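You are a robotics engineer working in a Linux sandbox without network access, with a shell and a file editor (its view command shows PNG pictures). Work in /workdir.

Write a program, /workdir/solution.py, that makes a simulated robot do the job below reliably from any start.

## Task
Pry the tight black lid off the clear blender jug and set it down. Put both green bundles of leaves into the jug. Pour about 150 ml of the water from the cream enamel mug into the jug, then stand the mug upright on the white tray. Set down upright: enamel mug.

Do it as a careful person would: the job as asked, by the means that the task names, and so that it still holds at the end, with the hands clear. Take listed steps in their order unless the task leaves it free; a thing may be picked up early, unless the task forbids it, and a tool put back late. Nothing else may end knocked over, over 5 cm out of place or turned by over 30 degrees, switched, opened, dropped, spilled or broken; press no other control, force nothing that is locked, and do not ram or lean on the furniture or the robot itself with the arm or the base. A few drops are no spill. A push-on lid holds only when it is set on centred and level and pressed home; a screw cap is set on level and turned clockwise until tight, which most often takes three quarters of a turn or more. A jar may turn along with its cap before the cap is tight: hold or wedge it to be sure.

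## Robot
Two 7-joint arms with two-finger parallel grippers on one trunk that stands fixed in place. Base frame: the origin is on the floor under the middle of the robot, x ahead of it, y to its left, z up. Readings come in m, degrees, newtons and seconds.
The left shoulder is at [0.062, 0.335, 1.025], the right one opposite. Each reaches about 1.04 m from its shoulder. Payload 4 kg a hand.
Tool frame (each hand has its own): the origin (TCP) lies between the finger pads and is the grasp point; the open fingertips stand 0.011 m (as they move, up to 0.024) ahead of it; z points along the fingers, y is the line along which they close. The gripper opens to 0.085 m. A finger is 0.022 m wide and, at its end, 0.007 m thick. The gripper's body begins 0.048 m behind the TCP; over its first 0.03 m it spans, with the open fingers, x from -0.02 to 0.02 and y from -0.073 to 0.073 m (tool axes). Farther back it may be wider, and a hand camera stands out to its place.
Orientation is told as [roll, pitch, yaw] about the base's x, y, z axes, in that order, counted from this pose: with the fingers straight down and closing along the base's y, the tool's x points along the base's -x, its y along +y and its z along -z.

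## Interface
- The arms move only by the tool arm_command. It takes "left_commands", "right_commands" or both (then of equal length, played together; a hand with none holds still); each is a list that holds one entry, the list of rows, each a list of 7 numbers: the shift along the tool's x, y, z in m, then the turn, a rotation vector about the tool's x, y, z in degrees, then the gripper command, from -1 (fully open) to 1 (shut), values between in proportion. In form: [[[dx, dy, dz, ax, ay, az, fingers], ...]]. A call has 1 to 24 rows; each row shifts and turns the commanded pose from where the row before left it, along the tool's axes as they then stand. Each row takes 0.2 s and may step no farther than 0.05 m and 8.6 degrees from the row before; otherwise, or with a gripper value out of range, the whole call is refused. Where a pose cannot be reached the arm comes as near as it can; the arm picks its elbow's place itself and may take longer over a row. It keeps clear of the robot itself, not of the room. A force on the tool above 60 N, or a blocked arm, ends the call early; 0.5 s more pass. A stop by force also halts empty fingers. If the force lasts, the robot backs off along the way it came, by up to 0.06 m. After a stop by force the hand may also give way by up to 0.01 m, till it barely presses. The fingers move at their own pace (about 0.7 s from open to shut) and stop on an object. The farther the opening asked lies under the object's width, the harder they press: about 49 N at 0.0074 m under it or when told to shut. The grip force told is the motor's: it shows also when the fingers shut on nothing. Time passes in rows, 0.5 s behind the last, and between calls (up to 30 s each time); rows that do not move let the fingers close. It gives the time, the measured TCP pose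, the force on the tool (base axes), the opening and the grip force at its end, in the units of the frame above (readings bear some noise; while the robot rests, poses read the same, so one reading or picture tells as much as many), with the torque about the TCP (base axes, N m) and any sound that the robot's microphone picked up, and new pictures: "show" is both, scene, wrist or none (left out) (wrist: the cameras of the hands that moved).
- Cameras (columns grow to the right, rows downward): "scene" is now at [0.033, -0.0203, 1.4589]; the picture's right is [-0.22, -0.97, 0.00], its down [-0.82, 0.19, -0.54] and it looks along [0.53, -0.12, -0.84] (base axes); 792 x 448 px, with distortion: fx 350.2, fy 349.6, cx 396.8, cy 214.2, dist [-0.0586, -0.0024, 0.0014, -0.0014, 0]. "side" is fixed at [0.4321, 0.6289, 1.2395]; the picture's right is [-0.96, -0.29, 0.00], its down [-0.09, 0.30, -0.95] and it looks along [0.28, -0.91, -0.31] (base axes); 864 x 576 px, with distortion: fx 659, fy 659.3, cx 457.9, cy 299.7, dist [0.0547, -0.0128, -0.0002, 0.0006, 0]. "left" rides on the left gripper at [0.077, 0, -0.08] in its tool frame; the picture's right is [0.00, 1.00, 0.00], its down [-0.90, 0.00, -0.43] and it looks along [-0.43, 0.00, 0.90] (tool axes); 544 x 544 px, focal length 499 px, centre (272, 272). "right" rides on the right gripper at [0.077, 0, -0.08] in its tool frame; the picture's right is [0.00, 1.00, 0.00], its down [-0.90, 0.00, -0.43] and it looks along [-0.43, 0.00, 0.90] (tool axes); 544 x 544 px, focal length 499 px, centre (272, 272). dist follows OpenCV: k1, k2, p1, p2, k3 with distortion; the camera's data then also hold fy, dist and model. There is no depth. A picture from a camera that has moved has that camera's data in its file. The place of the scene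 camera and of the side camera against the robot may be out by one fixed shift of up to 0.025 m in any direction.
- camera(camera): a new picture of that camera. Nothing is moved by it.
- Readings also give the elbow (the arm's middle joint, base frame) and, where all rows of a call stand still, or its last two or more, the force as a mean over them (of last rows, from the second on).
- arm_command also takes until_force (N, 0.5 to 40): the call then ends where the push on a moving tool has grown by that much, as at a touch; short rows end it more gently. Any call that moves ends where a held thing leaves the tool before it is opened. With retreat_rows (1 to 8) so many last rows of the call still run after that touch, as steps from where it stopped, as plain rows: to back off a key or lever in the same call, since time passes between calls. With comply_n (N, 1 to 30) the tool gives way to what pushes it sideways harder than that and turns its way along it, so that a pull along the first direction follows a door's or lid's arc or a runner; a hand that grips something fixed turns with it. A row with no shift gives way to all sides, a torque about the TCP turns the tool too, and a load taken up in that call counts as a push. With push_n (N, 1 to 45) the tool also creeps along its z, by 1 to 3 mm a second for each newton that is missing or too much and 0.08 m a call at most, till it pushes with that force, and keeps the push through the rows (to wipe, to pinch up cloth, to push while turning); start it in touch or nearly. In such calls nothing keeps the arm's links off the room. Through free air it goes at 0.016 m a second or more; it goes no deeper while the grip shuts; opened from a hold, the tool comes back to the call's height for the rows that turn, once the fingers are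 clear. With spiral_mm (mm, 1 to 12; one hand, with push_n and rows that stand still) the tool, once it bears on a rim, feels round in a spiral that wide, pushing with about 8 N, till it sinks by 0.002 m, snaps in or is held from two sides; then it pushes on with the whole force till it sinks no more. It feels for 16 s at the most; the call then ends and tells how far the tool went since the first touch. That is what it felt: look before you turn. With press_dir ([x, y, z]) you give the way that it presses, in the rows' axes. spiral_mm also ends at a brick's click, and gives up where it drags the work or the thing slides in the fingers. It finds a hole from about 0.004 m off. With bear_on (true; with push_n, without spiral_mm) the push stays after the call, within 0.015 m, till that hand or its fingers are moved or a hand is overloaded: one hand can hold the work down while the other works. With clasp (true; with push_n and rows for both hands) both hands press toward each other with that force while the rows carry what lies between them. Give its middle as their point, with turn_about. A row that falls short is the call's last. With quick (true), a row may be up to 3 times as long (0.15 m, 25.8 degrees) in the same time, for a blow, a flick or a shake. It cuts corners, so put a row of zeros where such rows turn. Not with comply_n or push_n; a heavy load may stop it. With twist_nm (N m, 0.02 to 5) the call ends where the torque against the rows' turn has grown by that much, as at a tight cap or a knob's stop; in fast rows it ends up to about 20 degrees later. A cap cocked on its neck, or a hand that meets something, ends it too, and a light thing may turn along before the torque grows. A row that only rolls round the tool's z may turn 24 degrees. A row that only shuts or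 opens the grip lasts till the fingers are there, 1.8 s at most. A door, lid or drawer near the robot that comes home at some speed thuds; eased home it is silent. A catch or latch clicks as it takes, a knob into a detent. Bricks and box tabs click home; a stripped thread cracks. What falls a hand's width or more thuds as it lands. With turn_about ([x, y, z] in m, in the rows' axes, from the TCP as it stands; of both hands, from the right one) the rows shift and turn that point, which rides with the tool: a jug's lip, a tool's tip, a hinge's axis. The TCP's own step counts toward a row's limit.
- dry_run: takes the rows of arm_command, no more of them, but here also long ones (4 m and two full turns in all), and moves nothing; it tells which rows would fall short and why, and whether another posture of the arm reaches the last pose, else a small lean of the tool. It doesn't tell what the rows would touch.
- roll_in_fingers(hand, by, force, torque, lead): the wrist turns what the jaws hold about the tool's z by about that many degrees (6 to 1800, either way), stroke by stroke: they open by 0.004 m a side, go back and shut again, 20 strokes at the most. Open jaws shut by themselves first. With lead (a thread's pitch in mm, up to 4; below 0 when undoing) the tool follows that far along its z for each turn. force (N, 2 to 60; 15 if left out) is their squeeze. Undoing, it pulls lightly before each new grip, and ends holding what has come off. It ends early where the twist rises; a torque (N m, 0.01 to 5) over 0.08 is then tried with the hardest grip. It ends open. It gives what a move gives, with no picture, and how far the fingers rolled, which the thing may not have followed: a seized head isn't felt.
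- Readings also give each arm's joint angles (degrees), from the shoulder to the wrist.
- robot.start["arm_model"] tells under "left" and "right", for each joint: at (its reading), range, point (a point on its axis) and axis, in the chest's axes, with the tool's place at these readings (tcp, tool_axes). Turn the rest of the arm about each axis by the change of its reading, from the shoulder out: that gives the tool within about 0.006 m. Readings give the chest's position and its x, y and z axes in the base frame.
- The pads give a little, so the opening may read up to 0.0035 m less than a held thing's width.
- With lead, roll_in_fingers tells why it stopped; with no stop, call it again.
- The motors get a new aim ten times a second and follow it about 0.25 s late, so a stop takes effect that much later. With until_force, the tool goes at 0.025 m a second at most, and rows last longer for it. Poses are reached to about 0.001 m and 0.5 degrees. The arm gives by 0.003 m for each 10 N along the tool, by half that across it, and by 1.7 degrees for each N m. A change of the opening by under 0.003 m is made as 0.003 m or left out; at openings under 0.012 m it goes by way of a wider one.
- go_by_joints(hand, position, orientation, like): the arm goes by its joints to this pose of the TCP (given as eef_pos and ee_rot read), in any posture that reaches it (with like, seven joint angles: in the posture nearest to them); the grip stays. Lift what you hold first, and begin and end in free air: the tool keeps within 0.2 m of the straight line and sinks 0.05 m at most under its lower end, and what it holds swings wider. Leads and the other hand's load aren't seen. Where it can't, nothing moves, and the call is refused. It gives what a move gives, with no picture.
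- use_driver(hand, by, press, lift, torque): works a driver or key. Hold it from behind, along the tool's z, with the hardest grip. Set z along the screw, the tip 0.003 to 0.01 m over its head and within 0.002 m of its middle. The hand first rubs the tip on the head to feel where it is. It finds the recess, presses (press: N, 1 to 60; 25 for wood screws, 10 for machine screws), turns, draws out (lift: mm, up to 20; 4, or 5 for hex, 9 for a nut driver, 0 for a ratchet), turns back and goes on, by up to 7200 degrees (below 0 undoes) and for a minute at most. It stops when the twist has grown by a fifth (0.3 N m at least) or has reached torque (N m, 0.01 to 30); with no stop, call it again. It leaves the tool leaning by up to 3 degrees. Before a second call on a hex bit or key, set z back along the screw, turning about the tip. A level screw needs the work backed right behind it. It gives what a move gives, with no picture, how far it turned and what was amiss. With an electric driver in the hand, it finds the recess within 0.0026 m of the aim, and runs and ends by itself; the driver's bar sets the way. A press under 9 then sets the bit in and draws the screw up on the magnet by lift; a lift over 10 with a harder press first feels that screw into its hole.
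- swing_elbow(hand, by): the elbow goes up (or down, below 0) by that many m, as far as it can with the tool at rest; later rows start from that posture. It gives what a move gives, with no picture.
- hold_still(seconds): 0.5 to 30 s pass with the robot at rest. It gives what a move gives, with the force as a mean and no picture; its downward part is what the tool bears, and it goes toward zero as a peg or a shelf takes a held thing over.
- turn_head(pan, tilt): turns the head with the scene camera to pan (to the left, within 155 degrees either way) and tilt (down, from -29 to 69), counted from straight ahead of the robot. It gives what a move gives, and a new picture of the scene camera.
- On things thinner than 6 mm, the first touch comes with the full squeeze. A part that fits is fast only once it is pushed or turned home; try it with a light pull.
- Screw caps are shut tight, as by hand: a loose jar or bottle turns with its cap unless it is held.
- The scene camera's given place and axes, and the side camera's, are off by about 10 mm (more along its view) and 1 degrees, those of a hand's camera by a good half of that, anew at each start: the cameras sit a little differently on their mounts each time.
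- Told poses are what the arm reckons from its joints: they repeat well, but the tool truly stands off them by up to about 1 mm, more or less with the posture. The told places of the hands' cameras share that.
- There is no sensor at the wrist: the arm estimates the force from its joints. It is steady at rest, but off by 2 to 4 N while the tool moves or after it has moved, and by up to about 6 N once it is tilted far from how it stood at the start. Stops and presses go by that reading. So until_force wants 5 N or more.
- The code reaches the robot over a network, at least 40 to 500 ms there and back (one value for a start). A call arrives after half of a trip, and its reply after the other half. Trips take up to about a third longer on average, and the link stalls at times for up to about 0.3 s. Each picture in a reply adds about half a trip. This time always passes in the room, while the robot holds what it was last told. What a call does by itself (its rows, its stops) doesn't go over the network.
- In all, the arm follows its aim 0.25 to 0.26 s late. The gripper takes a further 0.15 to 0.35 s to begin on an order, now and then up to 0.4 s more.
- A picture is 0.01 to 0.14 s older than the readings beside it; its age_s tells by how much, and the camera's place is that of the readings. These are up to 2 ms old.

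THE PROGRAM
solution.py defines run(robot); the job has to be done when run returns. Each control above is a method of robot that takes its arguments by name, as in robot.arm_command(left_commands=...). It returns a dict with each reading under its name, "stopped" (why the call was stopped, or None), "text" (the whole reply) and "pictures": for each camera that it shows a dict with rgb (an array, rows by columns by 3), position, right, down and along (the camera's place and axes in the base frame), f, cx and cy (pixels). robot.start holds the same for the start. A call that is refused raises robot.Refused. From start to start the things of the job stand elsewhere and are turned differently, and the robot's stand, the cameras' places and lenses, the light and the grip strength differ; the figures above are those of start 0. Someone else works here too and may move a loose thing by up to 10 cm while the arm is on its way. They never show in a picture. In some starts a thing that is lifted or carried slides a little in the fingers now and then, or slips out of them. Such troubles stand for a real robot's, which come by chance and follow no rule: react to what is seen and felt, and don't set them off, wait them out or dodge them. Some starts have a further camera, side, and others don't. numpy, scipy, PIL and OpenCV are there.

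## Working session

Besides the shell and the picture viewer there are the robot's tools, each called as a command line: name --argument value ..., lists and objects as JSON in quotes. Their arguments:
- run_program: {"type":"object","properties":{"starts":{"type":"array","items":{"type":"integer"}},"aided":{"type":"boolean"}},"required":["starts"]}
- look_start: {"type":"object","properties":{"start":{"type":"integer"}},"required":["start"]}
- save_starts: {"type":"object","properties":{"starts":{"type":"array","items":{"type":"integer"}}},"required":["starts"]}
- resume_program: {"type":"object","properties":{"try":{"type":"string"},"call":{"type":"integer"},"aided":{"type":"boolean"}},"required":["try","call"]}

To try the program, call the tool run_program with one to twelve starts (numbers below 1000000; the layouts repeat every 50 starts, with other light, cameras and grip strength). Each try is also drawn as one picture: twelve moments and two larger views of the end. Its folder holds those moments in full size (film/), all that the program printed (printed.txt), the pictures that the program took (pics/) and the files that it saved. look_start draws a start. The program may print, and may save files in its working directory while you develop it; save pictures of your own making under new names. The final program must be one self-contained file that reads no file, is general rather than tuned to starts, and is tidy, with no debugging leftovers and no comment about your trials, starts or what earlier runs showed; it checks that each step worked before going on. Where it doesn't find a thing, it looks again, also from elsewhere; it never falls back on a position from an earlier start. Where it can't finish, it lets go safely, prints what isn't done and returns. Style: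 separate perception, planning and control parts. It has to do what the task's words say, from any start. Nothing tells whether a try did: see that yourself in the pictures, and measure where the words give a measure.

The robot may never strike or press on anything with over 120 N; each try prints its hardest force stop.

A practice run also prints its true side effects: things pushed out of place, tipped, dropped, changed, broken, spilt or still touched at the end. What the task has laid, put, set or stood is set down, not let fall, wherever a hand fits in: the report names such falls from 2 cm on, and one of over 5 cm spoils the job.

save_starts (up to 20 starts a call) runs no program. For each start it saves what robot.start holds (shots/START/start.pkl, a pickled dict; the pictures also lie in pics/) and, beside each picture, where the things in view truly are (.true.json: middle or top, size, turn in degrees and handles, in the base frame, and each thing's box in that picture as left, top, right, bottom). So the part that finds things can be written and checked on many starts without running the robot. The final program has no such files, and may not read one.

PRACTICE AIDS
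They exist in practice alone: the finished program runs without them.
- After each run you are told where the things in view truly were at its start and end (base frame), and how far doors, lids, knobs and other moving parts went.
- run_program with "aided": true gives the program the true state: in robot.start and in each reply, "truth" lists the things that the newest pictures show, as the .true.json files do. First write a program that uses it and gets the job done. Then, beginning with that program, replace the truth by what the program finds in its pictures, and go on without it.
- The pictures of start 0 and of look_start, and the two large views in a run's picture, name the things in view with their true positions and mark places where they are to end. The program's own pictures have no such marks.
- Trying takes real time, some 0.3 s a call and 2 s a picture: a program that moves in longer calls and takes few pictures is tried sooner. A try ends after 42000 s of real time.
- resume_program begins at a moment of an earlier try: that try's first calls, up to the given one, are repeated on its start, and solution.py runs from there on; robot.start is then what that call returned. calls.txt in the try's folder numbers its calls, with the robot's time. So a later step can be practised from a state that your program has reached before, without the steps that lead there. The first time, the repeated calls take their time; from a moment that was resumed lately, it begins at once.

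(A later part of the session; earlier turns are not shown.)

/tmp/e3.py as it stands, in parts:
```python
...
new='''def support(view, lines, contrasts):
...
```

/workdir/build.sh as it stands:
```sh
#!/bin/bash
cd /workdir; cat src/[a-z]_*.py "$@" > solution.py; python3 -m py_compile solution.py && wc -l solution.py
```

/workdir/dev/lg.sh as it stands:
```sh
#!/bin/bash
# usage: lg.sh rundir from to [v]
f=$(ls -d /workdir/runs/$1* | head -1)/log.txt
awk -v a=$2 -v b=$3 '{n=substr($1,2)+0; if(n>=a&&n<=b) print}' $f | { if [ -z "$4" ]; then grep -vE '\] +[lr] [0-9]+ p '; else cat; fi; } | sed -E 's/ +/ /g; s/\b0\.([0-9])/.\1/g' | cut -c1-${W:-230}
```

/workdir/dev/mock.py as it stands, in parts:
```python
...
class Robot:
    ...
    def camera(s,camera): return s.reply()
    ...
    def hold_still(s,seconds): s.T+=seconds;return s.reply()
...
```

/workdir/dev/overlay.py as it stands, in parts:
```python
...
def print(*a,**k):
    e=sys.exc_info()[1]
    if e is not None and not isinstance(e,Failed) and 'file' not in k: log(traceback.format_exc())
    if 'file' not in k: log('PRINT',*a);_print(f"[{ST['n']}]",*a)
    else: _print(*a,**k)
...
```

View /workdir/runs/056_start31/film.png

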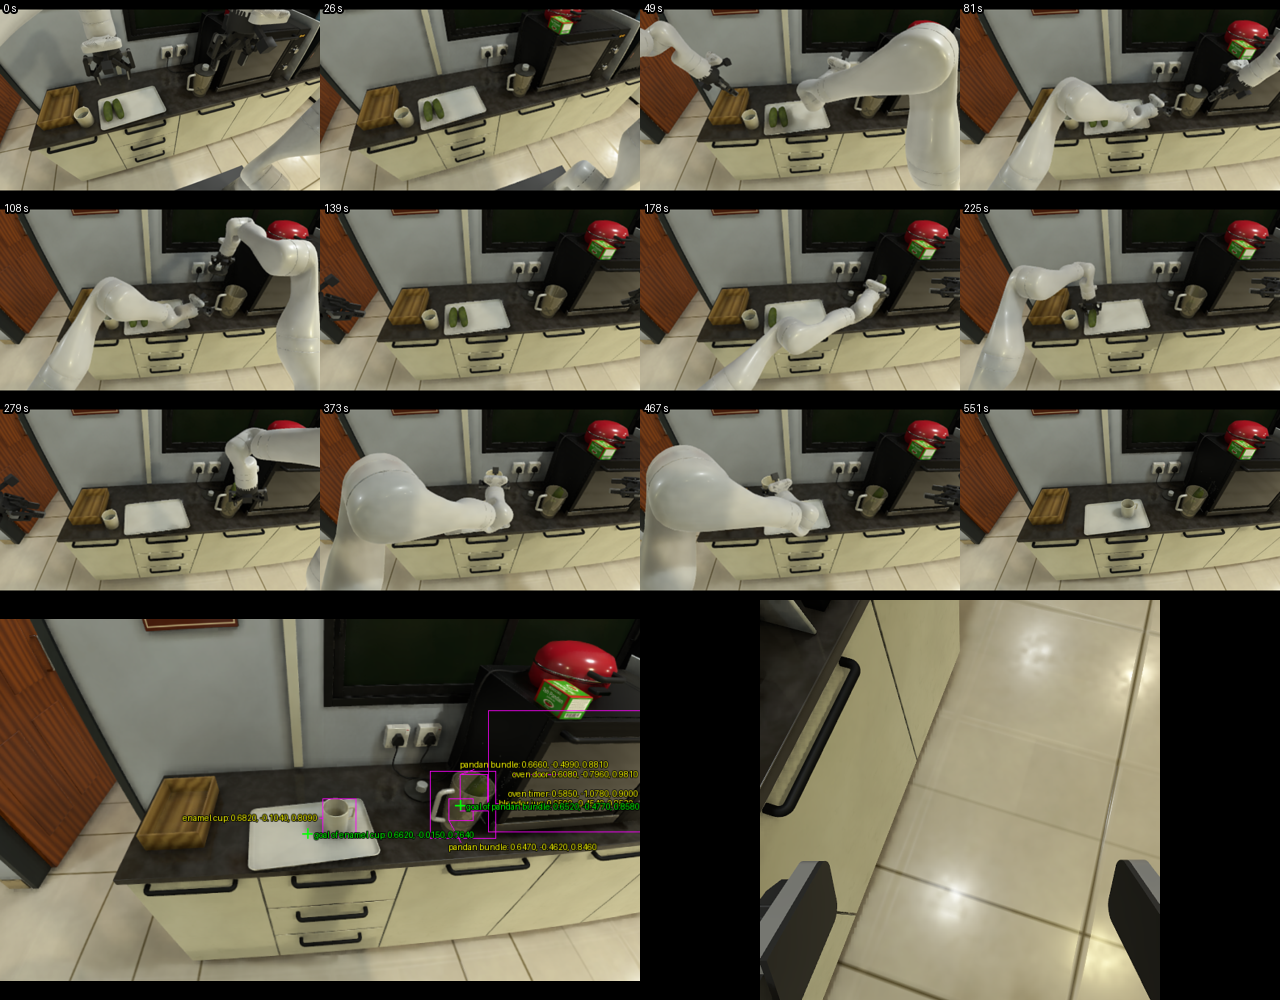

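View /workdir/runs/056_start41/film.png

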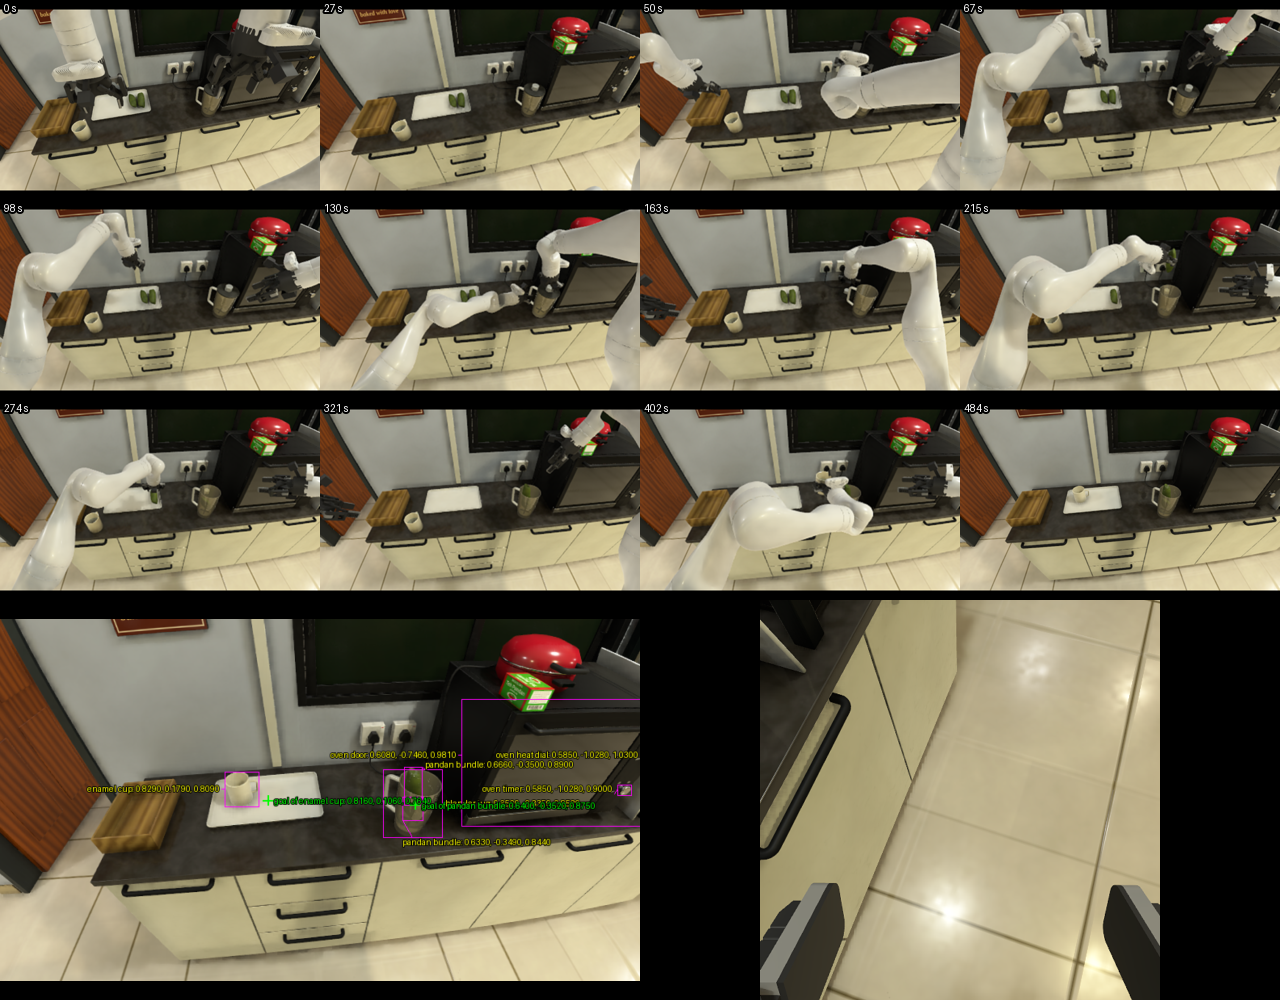

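```bash
cd /workdir; awk '$2>155 && $2<225' runs/056_start41/calls.txt | tr '\n' ';'; echo; ls runs/056_start41/pics | grep png | tr '\n' ' '; echo; ls runs/056_start41/film; ls runs/056_start31/pics | grep png | tr '\n' ' '; echo; cat dev/resume.py; cat dev/overlay.py
```

```text
72 158.7 s go_by_joints;73 162.9 s go_by_joints;74 164.1 s arm_command;75 166.3 s go_by_joints;76 168.2 s go_by_joints;77 170.5 s go_by_joints;78 170.7 s camera;79 176.4 s go_by_joints;80 179.5 s go_by_joints;81 182.7 s go_by_joints;82 182.8 s camera;83 184.7 s arm_command;84 189.2 s go_by_joints;85 189.4 s camera;86 192.0 s arm_command;87 196.9 s go_by_joints;88 197.1 s camera;89 201.7 s arm_command;90 203.7 s arm_command;91 205.4 s arm_command;92 207.8 s arm_command;93 210.9 s go_by_joints;94 215.4 s go_by_joints;95 217.6 s go_by_joints;96 217.8 s camera;97 223.5 s arm_command;
000_left.png 000_right.png 000_scene.png 000_side.png 007_right.png 009_right.png 011_right.png 017_left.png 019_left.png 021_left.png 022_scene.png 027_right.png 030_right.png 032_left.png 035_left.png 037_left.png 040_left.png 043_right.png 049_right.png 054_right.png 067_right.png 070_right.png 091_right.png 100_right.png 105_right.png 109_left.png 112_left.png 122_right.png 136_right.png 141_right.png 144_left.png 148_left.png 157_right.png 169_right.png 174_right.png 180_right.png 183_left.png 190_left.png 196_left.png 202_left.png 203_right.png 210_left.png 216_right.png 226_left.png 
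00_0s.png
01_27s.png
02_50s.png
03_67s.png
04_98s.png
05_130s.png
06_163s.png
07_215s.png
08_274s.png
09_321s.png
10_402s.png
11_484s.png
000_left.png 000_right.png 000_scene.png 000_side.png 008_right.png 010_right.png 012_right.png 018_left.png 020_left.png 022_left.png 023_scene.png 028_right.png 031_right.png 033_left.png 036_left.png 038_left.png 040_left.png 043_right.png 056_right.png 060_right.png 080_right.png 087_right.png 092_right.png 095_left.png 099_left.png 112_right.png 124_right.png 129_right.png 132_left.png 137_left.png 149_right.png 162_right.png 166_right.png 172_right.png 175_left.png 181_left.png 188_left.png 194_left.png 195_right.png 211_right.png 214_right.png 219_right.png 223_left.png 229_left.png 235_left.png 241_left.png 242_right.png 249_left.png 253_right.png 263_left.png 
# usage: resume.py RUN call expfile  -> builds solution.py
import sys,glob,pickle,subprocess
d=sorted(glob.glob(f'/workdir/runs/{sys.argv[1]}*'))[0];S=pickle.load(open(d+'/snap.pkl','rb'))
if len(sys.argv)<3: print([(n,k) for n,k,_ in S]);sys.exit()
n=int(sys.argv[2]);blob=[b for m,k,b in S if m==n][0]
open('/tmp/res.py','w').write(f'\nRESUME=({n},{blob!r})\n'+open(sys.argv[3]).read())
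subprocess.run(['/workdir/build.sh','dev/overlay.py','/tmp/res.py']);print(d.split('/')[-1],n)


# ---------------- development overlay ----------------
import pickle,time,warnings,sys,traceback
warnings.simplefilter('ignore')
np.set_printoptions(precision=4,suppress=True,linewidth=200)
LOG=open('log.txt','w');REC=[];TRUTH={};ST={'n':0,'job':None,'cpu':time.process_time()}
def log(*a):
    j=ST['job'];t=j.link.readings.get('time_s',0) if j else 0
    print(f"[{ST['n']} t={t:.0f}]",*a,file=LOG,flush=True)
def short(v):
    if isinstance(v,View): return f'view{v.n}'
    if isinstance(v,np.ndarray) and v.shape==(4,4):
        z=v[:3,2];return f'P({v[0,3]:.3f},{v[1,3]:.3f},{v[2,3]:.3f} x@{azimuth_of(v[:3,0]):.0f} z@{azimuth_of(z):.0f}/{-np.degrees(np.arcsin(z[2])):.0f})'
    if isinstance(v,np.ndarray): return str(v) if v.size<10 else f'arr{v.shape}'
    if isinstance(v,(list,tuple)): return '['+', '.join(short(x) for x in v[:6])+']'
    if isinstance(v,(float,np.floating)): return f'{v:.4g}'
    if isinstance(v,Vessel): return 'JUG' if v is JUG else 'MUG'
    if isinstance(v,Pour): return f'pour az{v.azimuth} pt{v.point}'
    if isinstance(v,Plan): return f'plan c={v.cost:.2f} {short(v.keys)} q={v.first.round()} {short(v.detail) if not isinstance(v.detail,list) else ""}'
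    if isinstance(v,Hand): return v.side
    return str(v)[:60]
def note(o):
    out=[];nb=0
    for t in o.get('truth') or []:
        k=t['name']
        if not any(w in k for w in('blender jug','blender lid','bundle','enamel','draining')): continue
        v=np.array([*t.get('centre',t.get('top')),t.get('yaw',0),t.get('tilt',0)],float)
        if 'draining' in k: v[2]=0
        if 'bundle' in k:
            seen=TRUTH.setdefault('bundles',[])
            if not any(np.abs(v[:3]-s[:3]).max()<0.004 for s in seen): out.append(f'bundle {v}');seen.append(v)
            continue
        if k not in TRUTH or np.abs((TRUTH[k]-v)*[1,1,1,.001,.001]).max()>0.0025: out.append(f'{k} {v}');TRUTH[k]=v
    if out: log('   TRUTH',*out)
_call=Link.call
def call(self,name,**a):
    try: r=_call(self,name,**a)
    except Refused as e:
        h=a.get('hand');log('    REFUSED',e,h and self.readings[h+'_joint angles'],h and np.round(a['like']),h and self.readings[h+'_eef_pos'],h and np.round(a['position'],3));raise
    ST['n']+=1;note(r)
    if name=='arm_command':
        s='left' if 'left_commands' in a else 'right';rows=a[s+'_commands'][0]
        if ST.get('verbose',1): log('    ',s[0],len(rows),'p',np.array(r[s+'_eef_pos']),'F',r[s+'_ft_force'],'open %.4f'%((1-rows[-1][6])/2*.085),'gap',r[s+'_finger_gap'],r[s+'_grip_force'],r['stopped'] or '',r.get('heard') or '')
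    elif r.get('stopped') or r.get('heard'): log('    ',name,r.get('stopped'),r.get('heard'))
    return r
Link.call=call
_vinit=View.__init__
def vinit(self,picture,mount_error=np.eye(4)):
    _vinit(self,picture,mount_error);self.n=ST['n']
    self.src=(dict(picture,rgb=cv2.imencode('.png',np.asarray(picture['rgb']))[1]),mount_error)
View.__init__=vinit
def pack(v):
    if isinstance(v,View): return ('VIEW',v.n,v.src)
    if isinstance(v,Vessel): return 'JUG' if v is JUG else 'MUG'
    if isinstance(v,(list,tuple)): return [pack(x) for x in v]
    return v
def spy(name):
    f=globals()[name]
    def g(*a,**k):
        r=f(*a,**k);log('  ',name,short(a[:3]),'->',short(r));REC.append((name,pack(a),pack(r),{k:np.copy(v) for k,v in TRUTH.items()}));return r
    globals()[name]=g
for _n in 'find_counter_front find_oven_side find_tray find_box spot_mug find_rim find_lid find_handle find_bundles find_leaves read_held_mug'.split(): spy(_n)
SNAP=[]
def snapshot(job,name):
    import copy
    hands={h.side:({k:v for k,v in h.__dict__.items() if k not in('link','arm')},h.arm.__dict__) for h in(job.left,job.right)}
    rest={k:v for k,v in job.__dict__.items() if k not in('link','left','right','world')}
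    if rest.get('watch'): rest['watch']=(rest['watch'][0].side,*rest['watch'][1:])
    SNAP.append((ST['n'],name,pickle.dumps((hands,job.world.__dict__,rest,TRUTH))))
def restore(robot,blob):
    hands,world,rest,truth=pickle.loads(blob);TRUTH.update(truth)
    job=Job.__new__(Job);job.link=Link(robot);job.__dict__.update(rest);job.world=World();job.world.__dict__.update(world)
    for side,(d,arm) in hands.items():
        h=Hand.__new__(Hand);h.__dict__.update(d);h.link=job.link;h.arm=Arm.__new__(Arm);h.arm.__dict__.update(arm);setattr(job,side,h)
    if job.watch: job.watch=(getattr(job,job.watch[0]),*job.watch[1:])
    ST['job']=job;return job
def spym(cls,name,enter=False):
    f=getattr(cls,name)
    def g(self,*a,**k):
        if enter: log('==',name);snapshot(self,name)
        c=time.process_time();r=f(self,*a,**k)
        if not enter: log(' ',name,short([x for x in a if isinstance(x,(str,Hand,np.ndarray))]),'->',short(r),'cpu %.1f'%(time.process_time()-c))
        return r
    g.__name__=name;setattr(cls,name,g)
for _n in 'survey pry_lid set_lid_down load_bundle pour_water stand_mug return_jug recover carry_jug take_bundle take_mug insert_bundle put_back tip_mug'.split(): spym(Job,_n,True)
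for _n in 'travel workable measure_water'.split(): spym(Job,_n)
_reach=Job.reach
def reach(self,hand,options,what,without=(),from_here=False):
    r=_reach(self,hand,options,what,without,from_here)
    if from_here: log('  reach',what,short(r))
    return r
Job.reach=reach
_jinit=Job.__init__
def jinit(self,robot):
    _jinit(self,robot);ST['job']=self;note(robot.start)
Job.__init__=jinit
_print=print
def print(*a,**k):
    e=sys.exc_info()[1]
    if e is not None and not isinstance(e,Failed) and 'file' not in k: log(traceback.format_exc())
    if 'file' not in k: log('PRINT',*a);_print(f"[{ST['n']}]",*a)
    else: _print(*a,**k)
_run=run
def run(robot):
    try:
        if 'RESUME' in globals():
            ST['n']=RESUME[0];experiment(restore(robot,RESUME[1]))
        else: _run(robot)
    except Exception: print('CRASH')
    pickle.dump(REC,open('rec.pkl','wb'));pickle.dump(SNAP,open('snap.pkl','wb'));log('cpu total',time.process_time()-ST['cpu'])
```

```bash
cd /workdir; cp solution.py dev/final_056.py; ./build.sh dev/overlay.py; python3 - <<'EOF'
from PIL import Image
import glob
a=[Image.open(f'runs/056_start41/pics/{n}_right.png').resize((400,400)) for n in ('091','100','105','122')]
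b=[Image.open(f'runs/056_start31/pics/{n}.png').resize((400,400)) for n in ('194_left','195_right','241_left','242_right')]
im=Image.new('RGB',(1600,800))
for i,x in enumerate(a): im.paste(x,(400*i,0))
for i,x in enumerate(b): im.paste(x,(400*i,400))
im.save('/tmp/v.png')
EOF
```

```text
2556 solution.py
```

View /tmp/v.png

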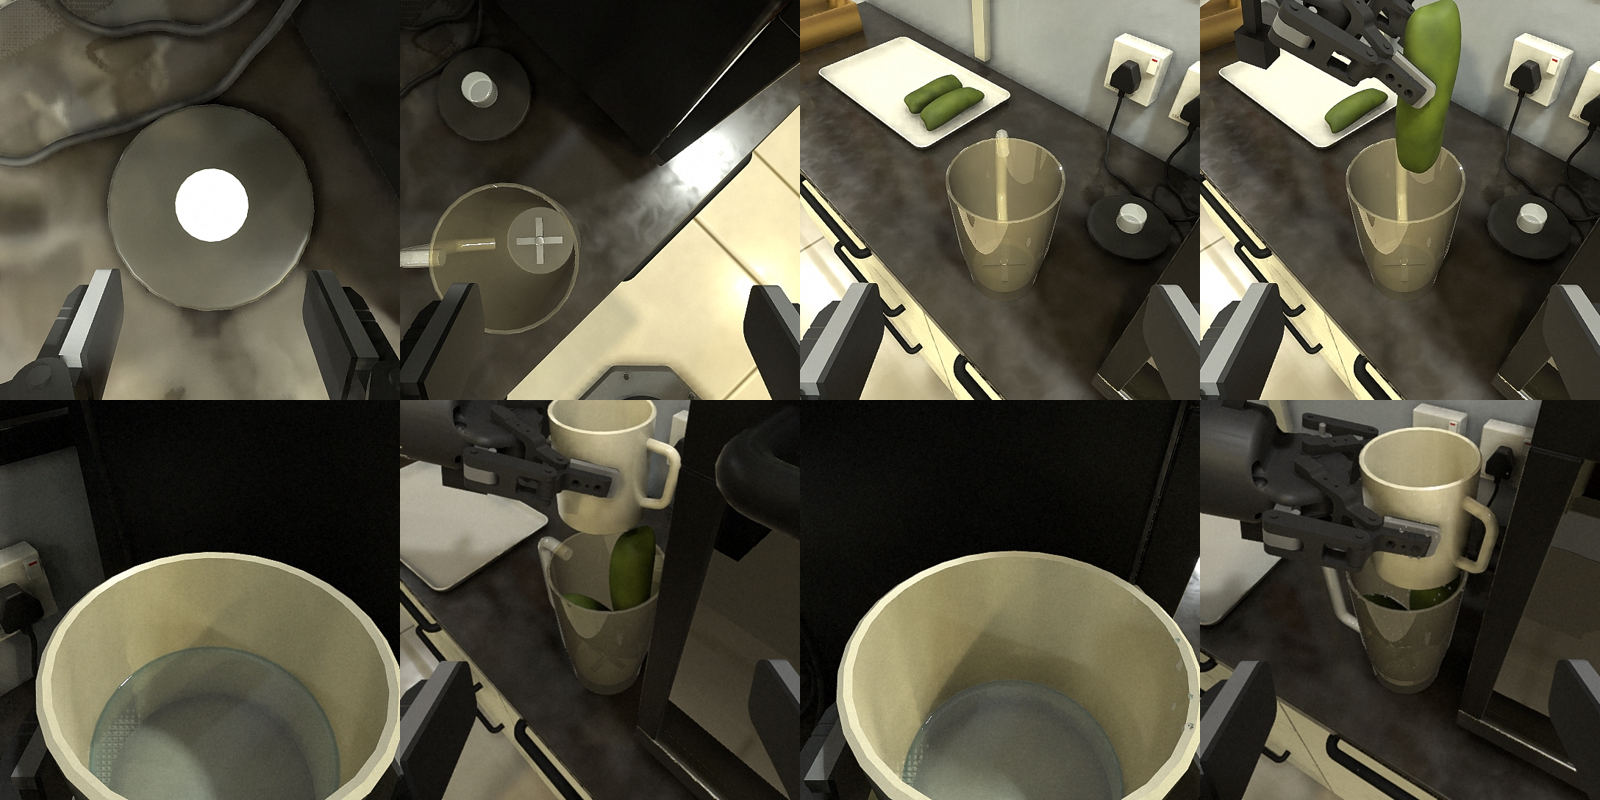

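```bash
cd /workdir; cat > solution.py <<'EOF'
import numpy as np
from PIL import Image
def run(robot):
    print(robot.start.get("text"))
    print({k:(v["range"]) for k,v in robot.start.get("arm_model",{}).items() if isinstance(v,dict)})
    for c in ("scene","right","left","side"):
        try: robot.camera(camera=c)
        except Exception as e: print(c,e)
    print(robot.hold_still(seconds=1.0)["text"])
EOF
```

```text
(no output)
```

resume_program --try "056_start31" --call 159 --aided true

```text
start 31: the program ran to its end; ended at 367 s after 5 calls; force stops 0; side effects: enamel cup is still touched; picture: runs/057_start31/film.png
truly, at the start (base frame, m): blender jug middle [0.653, -0.45, 0.853], turned 90.0 degrees; pandan bundle middle [0.653, 0.122, 0.787], turned -176.0 degrees; pandan bundle middle [0.654, 0.062, 0.783], turned -168.0 degrees; enamel cup middle [0.634, 0.245, 0.805], turned 0.0 degrees; draining tray top [0.662, -0.015, 0.764], turned -176.0 degrees; pandan tea box middle [0.655, -0.615, 1.197], turned 0.0 degrees; draining tray middle [0.662, -0.015, 0.768], turned -176.0 degrees; blender lid middle [0.653, -0.474, 0.963], turned 90.0 degrees
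truly, at the end (base frame, m): blender jug middle [0.654, -0.451, 0.853], turned 93.0 degrees; pandan bundle middle [0.67, -0.497, 0.898], turned 51.0 degrees; pandan bundle middle [0.651, -0.47, 0.841], turned 147.0 degrees; enamel cup middle [0.675, -0.466, 1.002], turned -76.0 degrees; draining tray top [0.662, -0.015, 0.764], turned -176.0 degrees; pandan tea box middle [0.655, -0.615, 1.197], turned 0.0 degrees; oven door middle [0.608, -0.796, 0.981], turned to 0.0 degrees (shut 0.0, open 88.0); waffle maker cord middle [0.898, -0.519, 0.942]; blender lid middle [0.828, -0.421, 0.778], turned 89.0 degrees; oven plug middle [0.968, -0.47, 0.901], turned -90.0 degrees; waffle maker middle [0.775, -0.73, 1.204], turned -90.0 degrees; oven socket switch middle [0.97, -0.501, 0.926], turned to 7.0 degrees (shut -7.0, open 7.0); waffle maker socket switch middle [0.97, -0.381, 0.926], turned to -7.0 degrees (shut -7.0, open 7.0); waffle maker plug middle [0.968, -0.35, 0.901], turned -90.0 degrees; waffle maker lid middle [0.778, -0.73, 1.251], turned to -0.0 degrees (shut 0.0, open 95.0); oven cord middle [0.94, -0.503, 0.796]
truly, parts that move: waffle maker lid turns from 0 (shut) to 95 (open) degrees: -0 at the start, -0 to -0 on the way, -0 at the end; oven door turns from 0 (shut) to 88 (open) degrees: 0 at the start, 0 to 0 on the way, 0 at the end; oven heat dial turns from 0 (shut) to 270 (open) degrees: 0 at the start, 0 to 0 on the way, 0 at the end; oven timer turns from 0 (shut) to 270 (open) degrees: 0 at the start, 0 to 0 on the way, 0 at the end; blender rotor turns from 0 (shut) to 360 (open) degrees: 0 at the start, 0 to 1.8 on the way, 1.8 at the end; waffle maker socket switch turns from -7 (shut) to 7 (open) degrees: -7 at the start, -7 to -7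 on the way, -7 at the end; oven socket switch turns from -7 (shut) to 7 (open) degrees: 7 at the start, 7 to 7 on the way, 7 at the end; sideboard top drawer slides from 0 (shut) to 280 (open) mm: 0 at the start, 0 to 0 on the way, 0 at the end
time_s: 364.4
left_eef_pos: [0.6697, -0.4501, 1.0278]
left_ee_rot: [0.9, 73.5, 135.9]
left_ft_force: [0.8, -0.1, -2.7]
left_ft_torque: [0.0, -0.18, 0.0]
left_finger_gap: 0.0771
left_grip_force: 29.4
left_joint angles: [51.2, 68.7, -15.0, 34.4, -94.7, -15.0, 105.0]
left_elbow: [0.3102, 0.029, 1.179]
right_eef_pos: [0.5051, -0.6232, 1.0967]
right_ee_rot: [0.3, 66.6, -134.8]
right_ft_force: [0.3, -1.0, 0.5]
right_ft_torque: [0.04, 0.39, -0.02]
right_finger_gap: 0.0852
right_grip_force: 0.0
right_joint angles: [-82.4, 44.2, -35.9, 74.8, -42.0, 81.9, 109.5]
right_elbow: [0.0919, -0.6191, 1.329]
left joints allow a turn about the tool's z of: [70.0, -330.0]
chest position: [0.0002, 0.0, 1.0249]
chest axes: [[1.0, 0.0, -0.0001], [0.0, 1.0, 0.0], [0.0001, 0.0, 1.0]]
head pan, tilt: [-4.9, 42.1]
stops so far: 1
stopped in row 16 (left hand): the arm was blocked; the commanded pose is now the measured one
{'left': [[-175.0, 175.0], [-126.0, 126.0], [-175.0, 175.0], [2.0, 145.0], [-175.0, 175.0], [-117.0, 117.0], [-175.0, 175.0]], 'right': [[-175.0, 175.0], [-126.0, 126.0], [-175.0, 175.0], [2.0, 145.0], [-175.0, 175.0], [-117.0, 117.0], [-175.0, 175.0]]}
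time_s: 366.8
left_eef_pos: [0.6705, -0.4504, 1.0144]
left_ee_rot: [0.3, 73.0, 135.5]
left_ft_force: [0.7, 0.6, -1.7]
left_mean force: [0.68, 0.59, -1.64]
left_ft_torque: [0.02, -0.03, 0.02]
left_finger_gap: 0.0771
left_grip_force: 28.9
left_joint angles: [51.3, 69.6, -14.6, 34.2, -94.3, -14.9, 104.5]
left_elbow: [0.3111, 0.026, 1.173]
right_eef_pos: [0.5051, -0.6232, 1.0966]
right_ee_rot: [0.3, 66.6, -134.8]
right_ft_force: [-0.5, -1.1, 0.4]
right_mean force: [-0.47, -1.08, 0.43]
right_ft_torque: [0.07, 0.3, -0.14]
right_finger_gap: 0.0852
right_grip_force: 0.0
right_joint angles: [-82.4, 44.2, -35.9, 74.8, -42.0, 81.9, 109.5]
right_elbow: [0.0919, -0.6191, 1.329]
chest position: [0.0001, 0.0, 1.0249]
chest axes: [[1.0, 0.0, -0.0001], [0.0, 1.0, 0.0], [0.0001, 0.0, 1.0]]
head pan, tilt: [-4.9, 42.1]
stops so far: 1
```

```bash
cd /workdir; cp dev/final_056.py solution.py; ls -d runs/057*; ls runs/057*/pics | tail -12
```

```text
runs/057_start31
197_scene.json
197_scene.png
198_right.json
198_right.png
199_left.json
199_left.png
200_side.json
200_side.png
```

```bash
cd /workdir; ./build.sh dev/overlay.py
```

```text
2556 solution.py
```

run_program --starts '[31]' --aided true

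```text
start 31: the program ran to its end; ended at 546 s after 234 calls; force stops 0; side effects: none; picture: runs/058_start31/film.png
truly, at the start (base frame, m): blender jug middle [0.653, -0.45, 0.853], turned 90.0 degrees; pandan bundle middle [0.653, 0.122, 0.787], turned -176.0 degrees; pandan bundle middle [0.654, 0.062, 0.783], turned -168.0 degrees; enamel cup middle [0.634, 0.245, 0.805], turned 0.0 degrees; draining tray top [0.662, -0.015, 0.764], turned -176.0 degrees; pandan tea box middle [0.655, -0.615, 1.197], turned 0.0 degrees; draining tray middle [0.662, -0.015, 0.768], turned -176.0 degrees; blender lid middle [0.653, -0.474, 0.963], turned 90.0 degrees
truly, at the end (base frame, m): blender jug middle [0.654, -0.447, 0.853], turned 92.0 degrees; pandan bundle middle [0.669, -0.447, 0.895], turned 127.0 degrees; pandan bundle middle [0.644, -0.48, 0.845], turned 165.0 degrees; enamel cup middle [0.688, -0.069, 0.809], turned -38.0 degrees; draining tray top [0.662, -0.015, 0.764], turned -176.0 degrees; oven door middle [0.608, -0.796, 0.981], turned to 0.0 degrees (shut 0.0, open 88.0); oven timer middle [0.585, -1.078, 0.9], turned to 0.0 degrees (shut 0.0, open 270.0)
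truly, parts that move: waffle maker lid turns from 0 (shut) to 95 (open) degrees: -0 at the start, -0 to -0 on the way, -0 at the end; oven door turns from 0 (shut) to 88 (open) degrees: 0 at the start, 0 to 0 on the way, 0 at the end; oven heat dial turns from 0 (shut) to 270 (open) degrees: 0 at the start, 0 to 0 on the way, 0 at the end; oven timer turns from 0 (shut) to 270 (open) degrees: 0 at the start, 0 to 0 on the way, 0 at the end; blender rotor turns from 0 (shut) to 360 (open) degrees: 0 at the start, 0 to 4.5 on the way, 2.2 at the end; waffle maker socket switch turns from -7 (shut) to 7 (open) degrees: -7 at the start, -7 to -7 on the way, -7 at the end; oven socket switch turns from -7 (shut) to 7 (open) degrees: 7 at the start, 7 to 7 on the way, 7 at the end; sideboard top drawer slides from 0 (shut) to 280 (open) mm: 0 at the start, 0 to 0 on the way, 0 at the end
[192] Poured about 144 ml.
[230] All done.
```

```bash
cd /workdir; cp dev/final_056.py solution.py; W=330 bash dev/lg.sh 058_start31 135 175 v
```

```text
[135 t=304] travel [left, a place to look from] -> plan c=.48 [P(.607,.301,1.003 x@-75 z@-75/64)] q=[-12. 32. 0. 77. -28. 72. 96.] None cpu .0
[136 t=304] find_rim [view136, MUG, [.6219 .2467 .76 ]] -> [[.6226 .2459 .76 ], .8813]
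[136 t=304] find_handle [MUG, [[view136, [.6226 .2459 .76 ]]]] -> [1, .6381]
[136 t=304] workable [P(.656,-.473,.760 x@91 z@0/-90)] -> False cpu 1.4
[136 t=304] workable [P(.591,-.281,.760 x@111 z@0/-90)] -> True cpu 1.8
[136 t=304] == carry_jug
[138 t=315] travel [left, rest] -> plan c=.27 [P(.240,.900,1.080 x@72 z@72/45)] q=[-73. 13. -0. 103. -2. 19. 2.] None cpu .0
[139 t=316] r 1 p [ .4726 -.5796 1.0966] F [.3, -1.9, -.3] open .0620 gap .0621 .0 
[142 t=331] travel [right, the jug] -> plan c=.82 [P(.592,-.449,1.015 x@47 z@32/69), P(.612,-.436,.949 x@47 z@32/69), P(.612,-.436,.957 x@47 z@32/69), P(.574,-.348,.957 x@57 z@42/69), P(.537,-.261,.957 x@67 z@52/69), P(.537,-.261,.949 x@67 z@52/69)] q=[-22. 25. 0. 84. -19. 60. 76.] P(.591,-.281,.760 x@111 z@0/-90) cpu 1.2
[143 t=331] find_rim [view143, JUG, [ .6563 -.4734 .76 ]] -> [[ .656 -.4726 .76 ], .4633]
[144 t=333] r 1 p [ .5916 -.4491 1.0146] F [.3, -1.7, .5] open .0200 gap .0204 .0 
[145 t=334] r 1 p [ .5916 -.4479 1.0142] F [1.0, -1.7, .0] open .0200 gap .0204 .1 
[146 t=337] r 14 p [ .6126 -.4347 .9487] F [.4, -.7, 1.1] open .0200 gap .0204 .0 
[147 t=338] TRUTH bundle [ .668 -.45 .898 127. 111. ] bundle [ .644 -.482 .845 163. 120. ]
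[147 t=338] r 1 p [ .6123 -.4352 .9487] F [1.5, .9, .9] open .0000 gap .0063 36.7 
[148 t=339] TRUTH blender jug [ .653 -.45 .859 91. 1. ] bundle [ .668 -.45 .903 126. 110. ] bundle [ .643 -.482 .851 163. 119. ]
[148 t=339] r 1 p [ .6123 -.4351 .9546] F [1.7, -.5, -6.8] open .0000 gap .0063 37.0 
[149 t=342] TRUTH blender jug [ .618 -.356 .862 100. 1. ] bundle [ .632 -.353 .906 136. 111. ] bundle [ .614 -.389 .854 172. 120. ]
[149 t=342] r 12 p [ .5739 -.3474 .9571] F [1.1, -1.5, -6.2] open .0000 gap .0063 36.8 
[150 t=346] TRUTH blender jug [ .581 -.26 .861 111. 1. ] bundle [ .594 -.256 .905 146. 110. ] bundle [ .582 -.294 .853 -177. 119. ]
[150 t=346] r 12 p [ .5369 -.2607 .9566] F [.6, -.9, -5.7] open .0000 gap .0063 36.7 
[151 t=346] TRUTH blender jug [ .581 -.261 .858 110. 1. ]
[151 t=346] r 1 p [ .537 -.2607 .9537] F [.5, -1.1, -4.5] open .0000 gap .0063 36.6 
[152 t=348] TRUTH blender jug [ .581 -.261 .853 110. 1. ] bundle [ .595 -.256 .896 146. 110. ] bundle [ .582 -.295 .846 -177. 119. ]
[152 t=348] r 22 p [ .5368 -.2609 .9485] F [1.0, .0, -3.1] open .0000 gap .0063 37.1 stopped in row 7 (right hand): the force on the tool changed by as much as was asked; the commanded pose now lies on the row's line, as far along as the tool got 
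[153 t=350] r 1 p [ .5372 -.261 .9486] F [.1, -.4, -1.9] open .0200 gap .0201 .1 
[154 t=352] r 6 p [ .5218 -.2809 1.0144] F [.2, -.4, -.1] open .0200 gap .0201 .0 
[155 t=353] r 1 p [ .5219 -.2807 1.0142] F [.2, -.4, -.1] open .0850 gap .0852 .1 
[156 t=355] travel [right, a place to look from] -> plan c=.42 [P(.551,-.321,1.123 x@45 z@45/64)] q=[-13. 12. 0. 84. -24. 70. 63.] None cpu .0
[157 t=355] find_rim [view157, JUG, [ .5912 -.2814 .76 ]] -> [[ .5913 -.2825 .76 ], .7414]
[157 t=355] find_handle [JUG, [[view157, [ .5913 -.2825 .76 ]]]] -> [112, .1043]
[158 t=356] travel [right, a place to look from] -> plan c=.36 [P(.551,-.323,1.123 x@45 z@45/64)] q=[-13. 13. 0. 84. -24. 70. 64.] None cpu .0
[159 t=356] find_rim [view159, JUG, [ .5913 -.2825 .76 ]] -> [[ .5913 -.2825 .76 ], .7414]
[159 t=356] find_handle [JUG, [[view159, [ .5913 -.2825 .76 ]]]] -> [112, .09723]
[163 t=370] travel [right, a place to look from] -> plan c=.83 [P(.442,-.133,1.097 x@-45 z@-45/24)] q=[ 65. 26. 0. 100. 59. 92. -130.] None cpu .0
[164 t=370] find_rim [view164, JUG, [ .5913 -.2825 .76 ]] -> [[ .5905 -.2821 .76 ], .693]
[168 t=386] travel [right, a place to look from] -> plan c=.93 [P(.442,-.432,1.097 x@45 z@45/24)] q=[-59. 16. 0. 115. -63. 85. 133.] None cpu .1
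[169 t=386] find_rim [view169, JUG, [ .5913 -.2825 .76 ]] -> [[ .5923 -.2822 .76 ], .5244]
[169 t=386] find_leaves [[view159, view164, view169], P(.591,-.282,.760 x@111 z@0/-90)] -> arr(5463, 3)
[169 t=386] == take_mug
[170 t=388] l 1 p [.2399 .8999 1.0797] F [.6, -.1, -2.9] open .0850 gap .0852 .0 
[173 t=407] travel [left, the mug] -> plan c=3.63 [P(.544,.212,.839 x@24 z@24/15), P(.620,.245,.817 x@24 z@24/15)] q=[ 49. 61. 0. 128. -70. -78. -9.] None cpu .6
[174 t=407] find_rim [view174, MUG, [.6226 .2459 .76 ]] -> [[.6206 .2461 .76 ], .7976]
[175 t=408] l 1 p [.5422 .212 .8384] F [.1, -.5, -3.2] open .0850 gap .0852 .1 
```

```bash
cd /workdir; cat > solution.py <<'EOF'
import pickle
def run(robot):
    print(robot.start.get("text"))
    pickle.dump({k:v for k,v in robot.start.items() if k!="pictures"},open("st.pkl","wb"))
    for c in ("right","side"):
        try: robot.camera(camera=c)
        except Exception as e: print(c,e)
    t=robot.hold_still(seconds=1.0)["text"]
    print("\n".join(l for l in t.splitlines() if l.startswith("left")))
EOF
```

```text
(no output)
```

resume_program --try "056_start31" --call 158 --aided true

```text
start 31: the program ran to its end; ended at 362 s after 3 calls; force stops 0; side effects: enamel cup tipped; enamel cup is still touched; picture: runs/059_start31/film.png
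truly, at the start (base frame, m): blender jug middle [0.653, -0.45, 0.853], turned 90.0 degrees; pandan bundle middle [0.653, 0.122, 0.787], turned -176.0 degrees; pandan bundle middle [0.654, 0.062, 0.783], turned -168.0 degrees; enamel cup middle [0.634, 0.245, 0.805], turned 0.0 degrees; draining tray top [0.662, -0.015, 0.764], turned -176.0 degrees; pandan tea box middle [0.655, -0.615, 1.197], turned 0.0 degrees; draining tray middle [0.662, -0.015, 0.768], turned -176.0 degrees; blender lid middle [0.653, -0.474, 0.963], turned 90.0 degrees
truly, at the end (base frame, m): blender jug middle [0.654, -0.451, 0.853], turned 93.0 degrees; pandan bundle middle [0.68, -0.486, 0.898], turned -128.0 degrees; pandan bundle middle [0.651, -0.47, 0.841], turned 146.0 degrees; enamel cup middle [0.692, -0.449, 1.022], turned -59.0 degrees; draining tray top [0.662, -0.015, 0.764], turned -176.0 degrees; pandan tea box middle [0.655, -0.615, 1.197], turned 0.0 degrees; oven door middle [0.608, -0.796, 0.981], turned to 0.0 degrees (shut 0.0, open 88.0); waffle maker cord middle [0.898, -0.519, 0.942]; blender lid middle [0.828, -0.421, 0.778], turned 89.0 degrees; oven plug middle [0.968, -0.47, 0.901], turned -90.0 degrees; waffle maker middle [0.775, -0.73, 1.204], turned -90.0 degrees; oven socket switch middle [0.97, -0.501, 0.926], turned to 7.0 degrees (shut -7.0, open 7.0); waffle maker socket switch middle [0.97, -0.381, 0.926], turned to -7.0 degrees (shut -7.0, open 7.0); waffle maker plug middle [0.968, -0.35, 0.901], turned -90.0 degrees; waffle maker lid middle [0.778, -0.73, 1.251], turned to -0.0 degrees (shut 0.0, open 95.0); oven cord middle [0.94, -0.503, 0.796]
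truly, parts that move: waffle maker lid turns from 0 (shut) to 95 (open) degrees: -0 at the start, -0 to -0 on the way, -0 at the end; oven door turns from 0 (shut) to 88 (open) degrees: 0 at the start, 0 to 0 on the way, 0 at the end; oven heat dial turns from 0 (shut) to 270 (open) degrees: 0 at the start, 0 to 0 on the way, 0 at the end; oven timer turns from 0 (shut) to 270 (open) degrees: 0 at the start, 0 to 0 on the way, 0 at the end; blender rotor turns from 0 (shut) to 360 (open) degrees: 0 at the start, 0 to 1.8 on the way, 1.8 at the end; waffle maker socket switch turns from -7 (shut) to 7 (open) degrees: -7 at the start, -7 to -7 on the way, -7 at the end; oven socket switch turns from -7 (shut) to 7 (open) degrees: 7 at the start, 7 to 7 on the way, 7 at the end; sideboard top drawer slides from 0 (shut) to 280 (open) mm: 0 at the start, 0 to 0 on the way, 0 at the end
time_s: 360.0
left_eef_pos: [0.677, -0.4436, 1.0323]
left_ee_rot: [-82.8, 24.2, 61.5]
left_ft_force: [0.6, 0.3, -3.7]
left_ft_torque: [-0.21, -0.05, -0.1]
left_finger_gap: 0.0771
left_grip_force: 29.4
left_joint angles: [60.4, 73.4, 2.4, 30.7, -79.7, -28.2, 137.8]
left_elbow: [0.2642, -0.018, 1.145]
right_eef_pos: [0.5051, -0.6232, 1.0966]
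right_ee_rot: [0.3, 66.6, -134.8]
right_ft_force: [-0.2, -2.5, 0.3]
right_ft_torque: [0.16, 0.36, 0.04]
right_finger_gap: 0.0852
right_grip_force: 0.0
right_joint angles: [-82.4, 44.2, -35.9, 74.7, -42.0, 81.9, 109.5]
right_elbow: [0.0919, -0.6191, 1.329]
left joints allow a turn about the tool's z of: [40.0, -320.0]
chest position: [0.0002, 0.0, 1.0249]
chest axes: [[1.0, 0.0, -0.0001], [0.0, 1.0, 0.0], [0.0001, 0.0, 1.0]]
head pan, tilt: [-4.9, 42.1]
left_eef_pos: [0.6771, -0.4434, 1.0337]
left_ee_rot: [-82.9, 24.2, 61.5]
left_ft_force: [0.5, 0.3, -3.6]
left_mean force: [0.5, 0.28, -3.57]
left_ft_torque: [-0.21, -0.07, -0.1]
left_finger_gap: 0.0771
left_grip_force: 28.9
left_joint angles: [60.4, 73.3, 2.4, 30.7, -79.7, -28.2, 137.8]
left_elbow: [0.2642, -0.018, 1.145]
```

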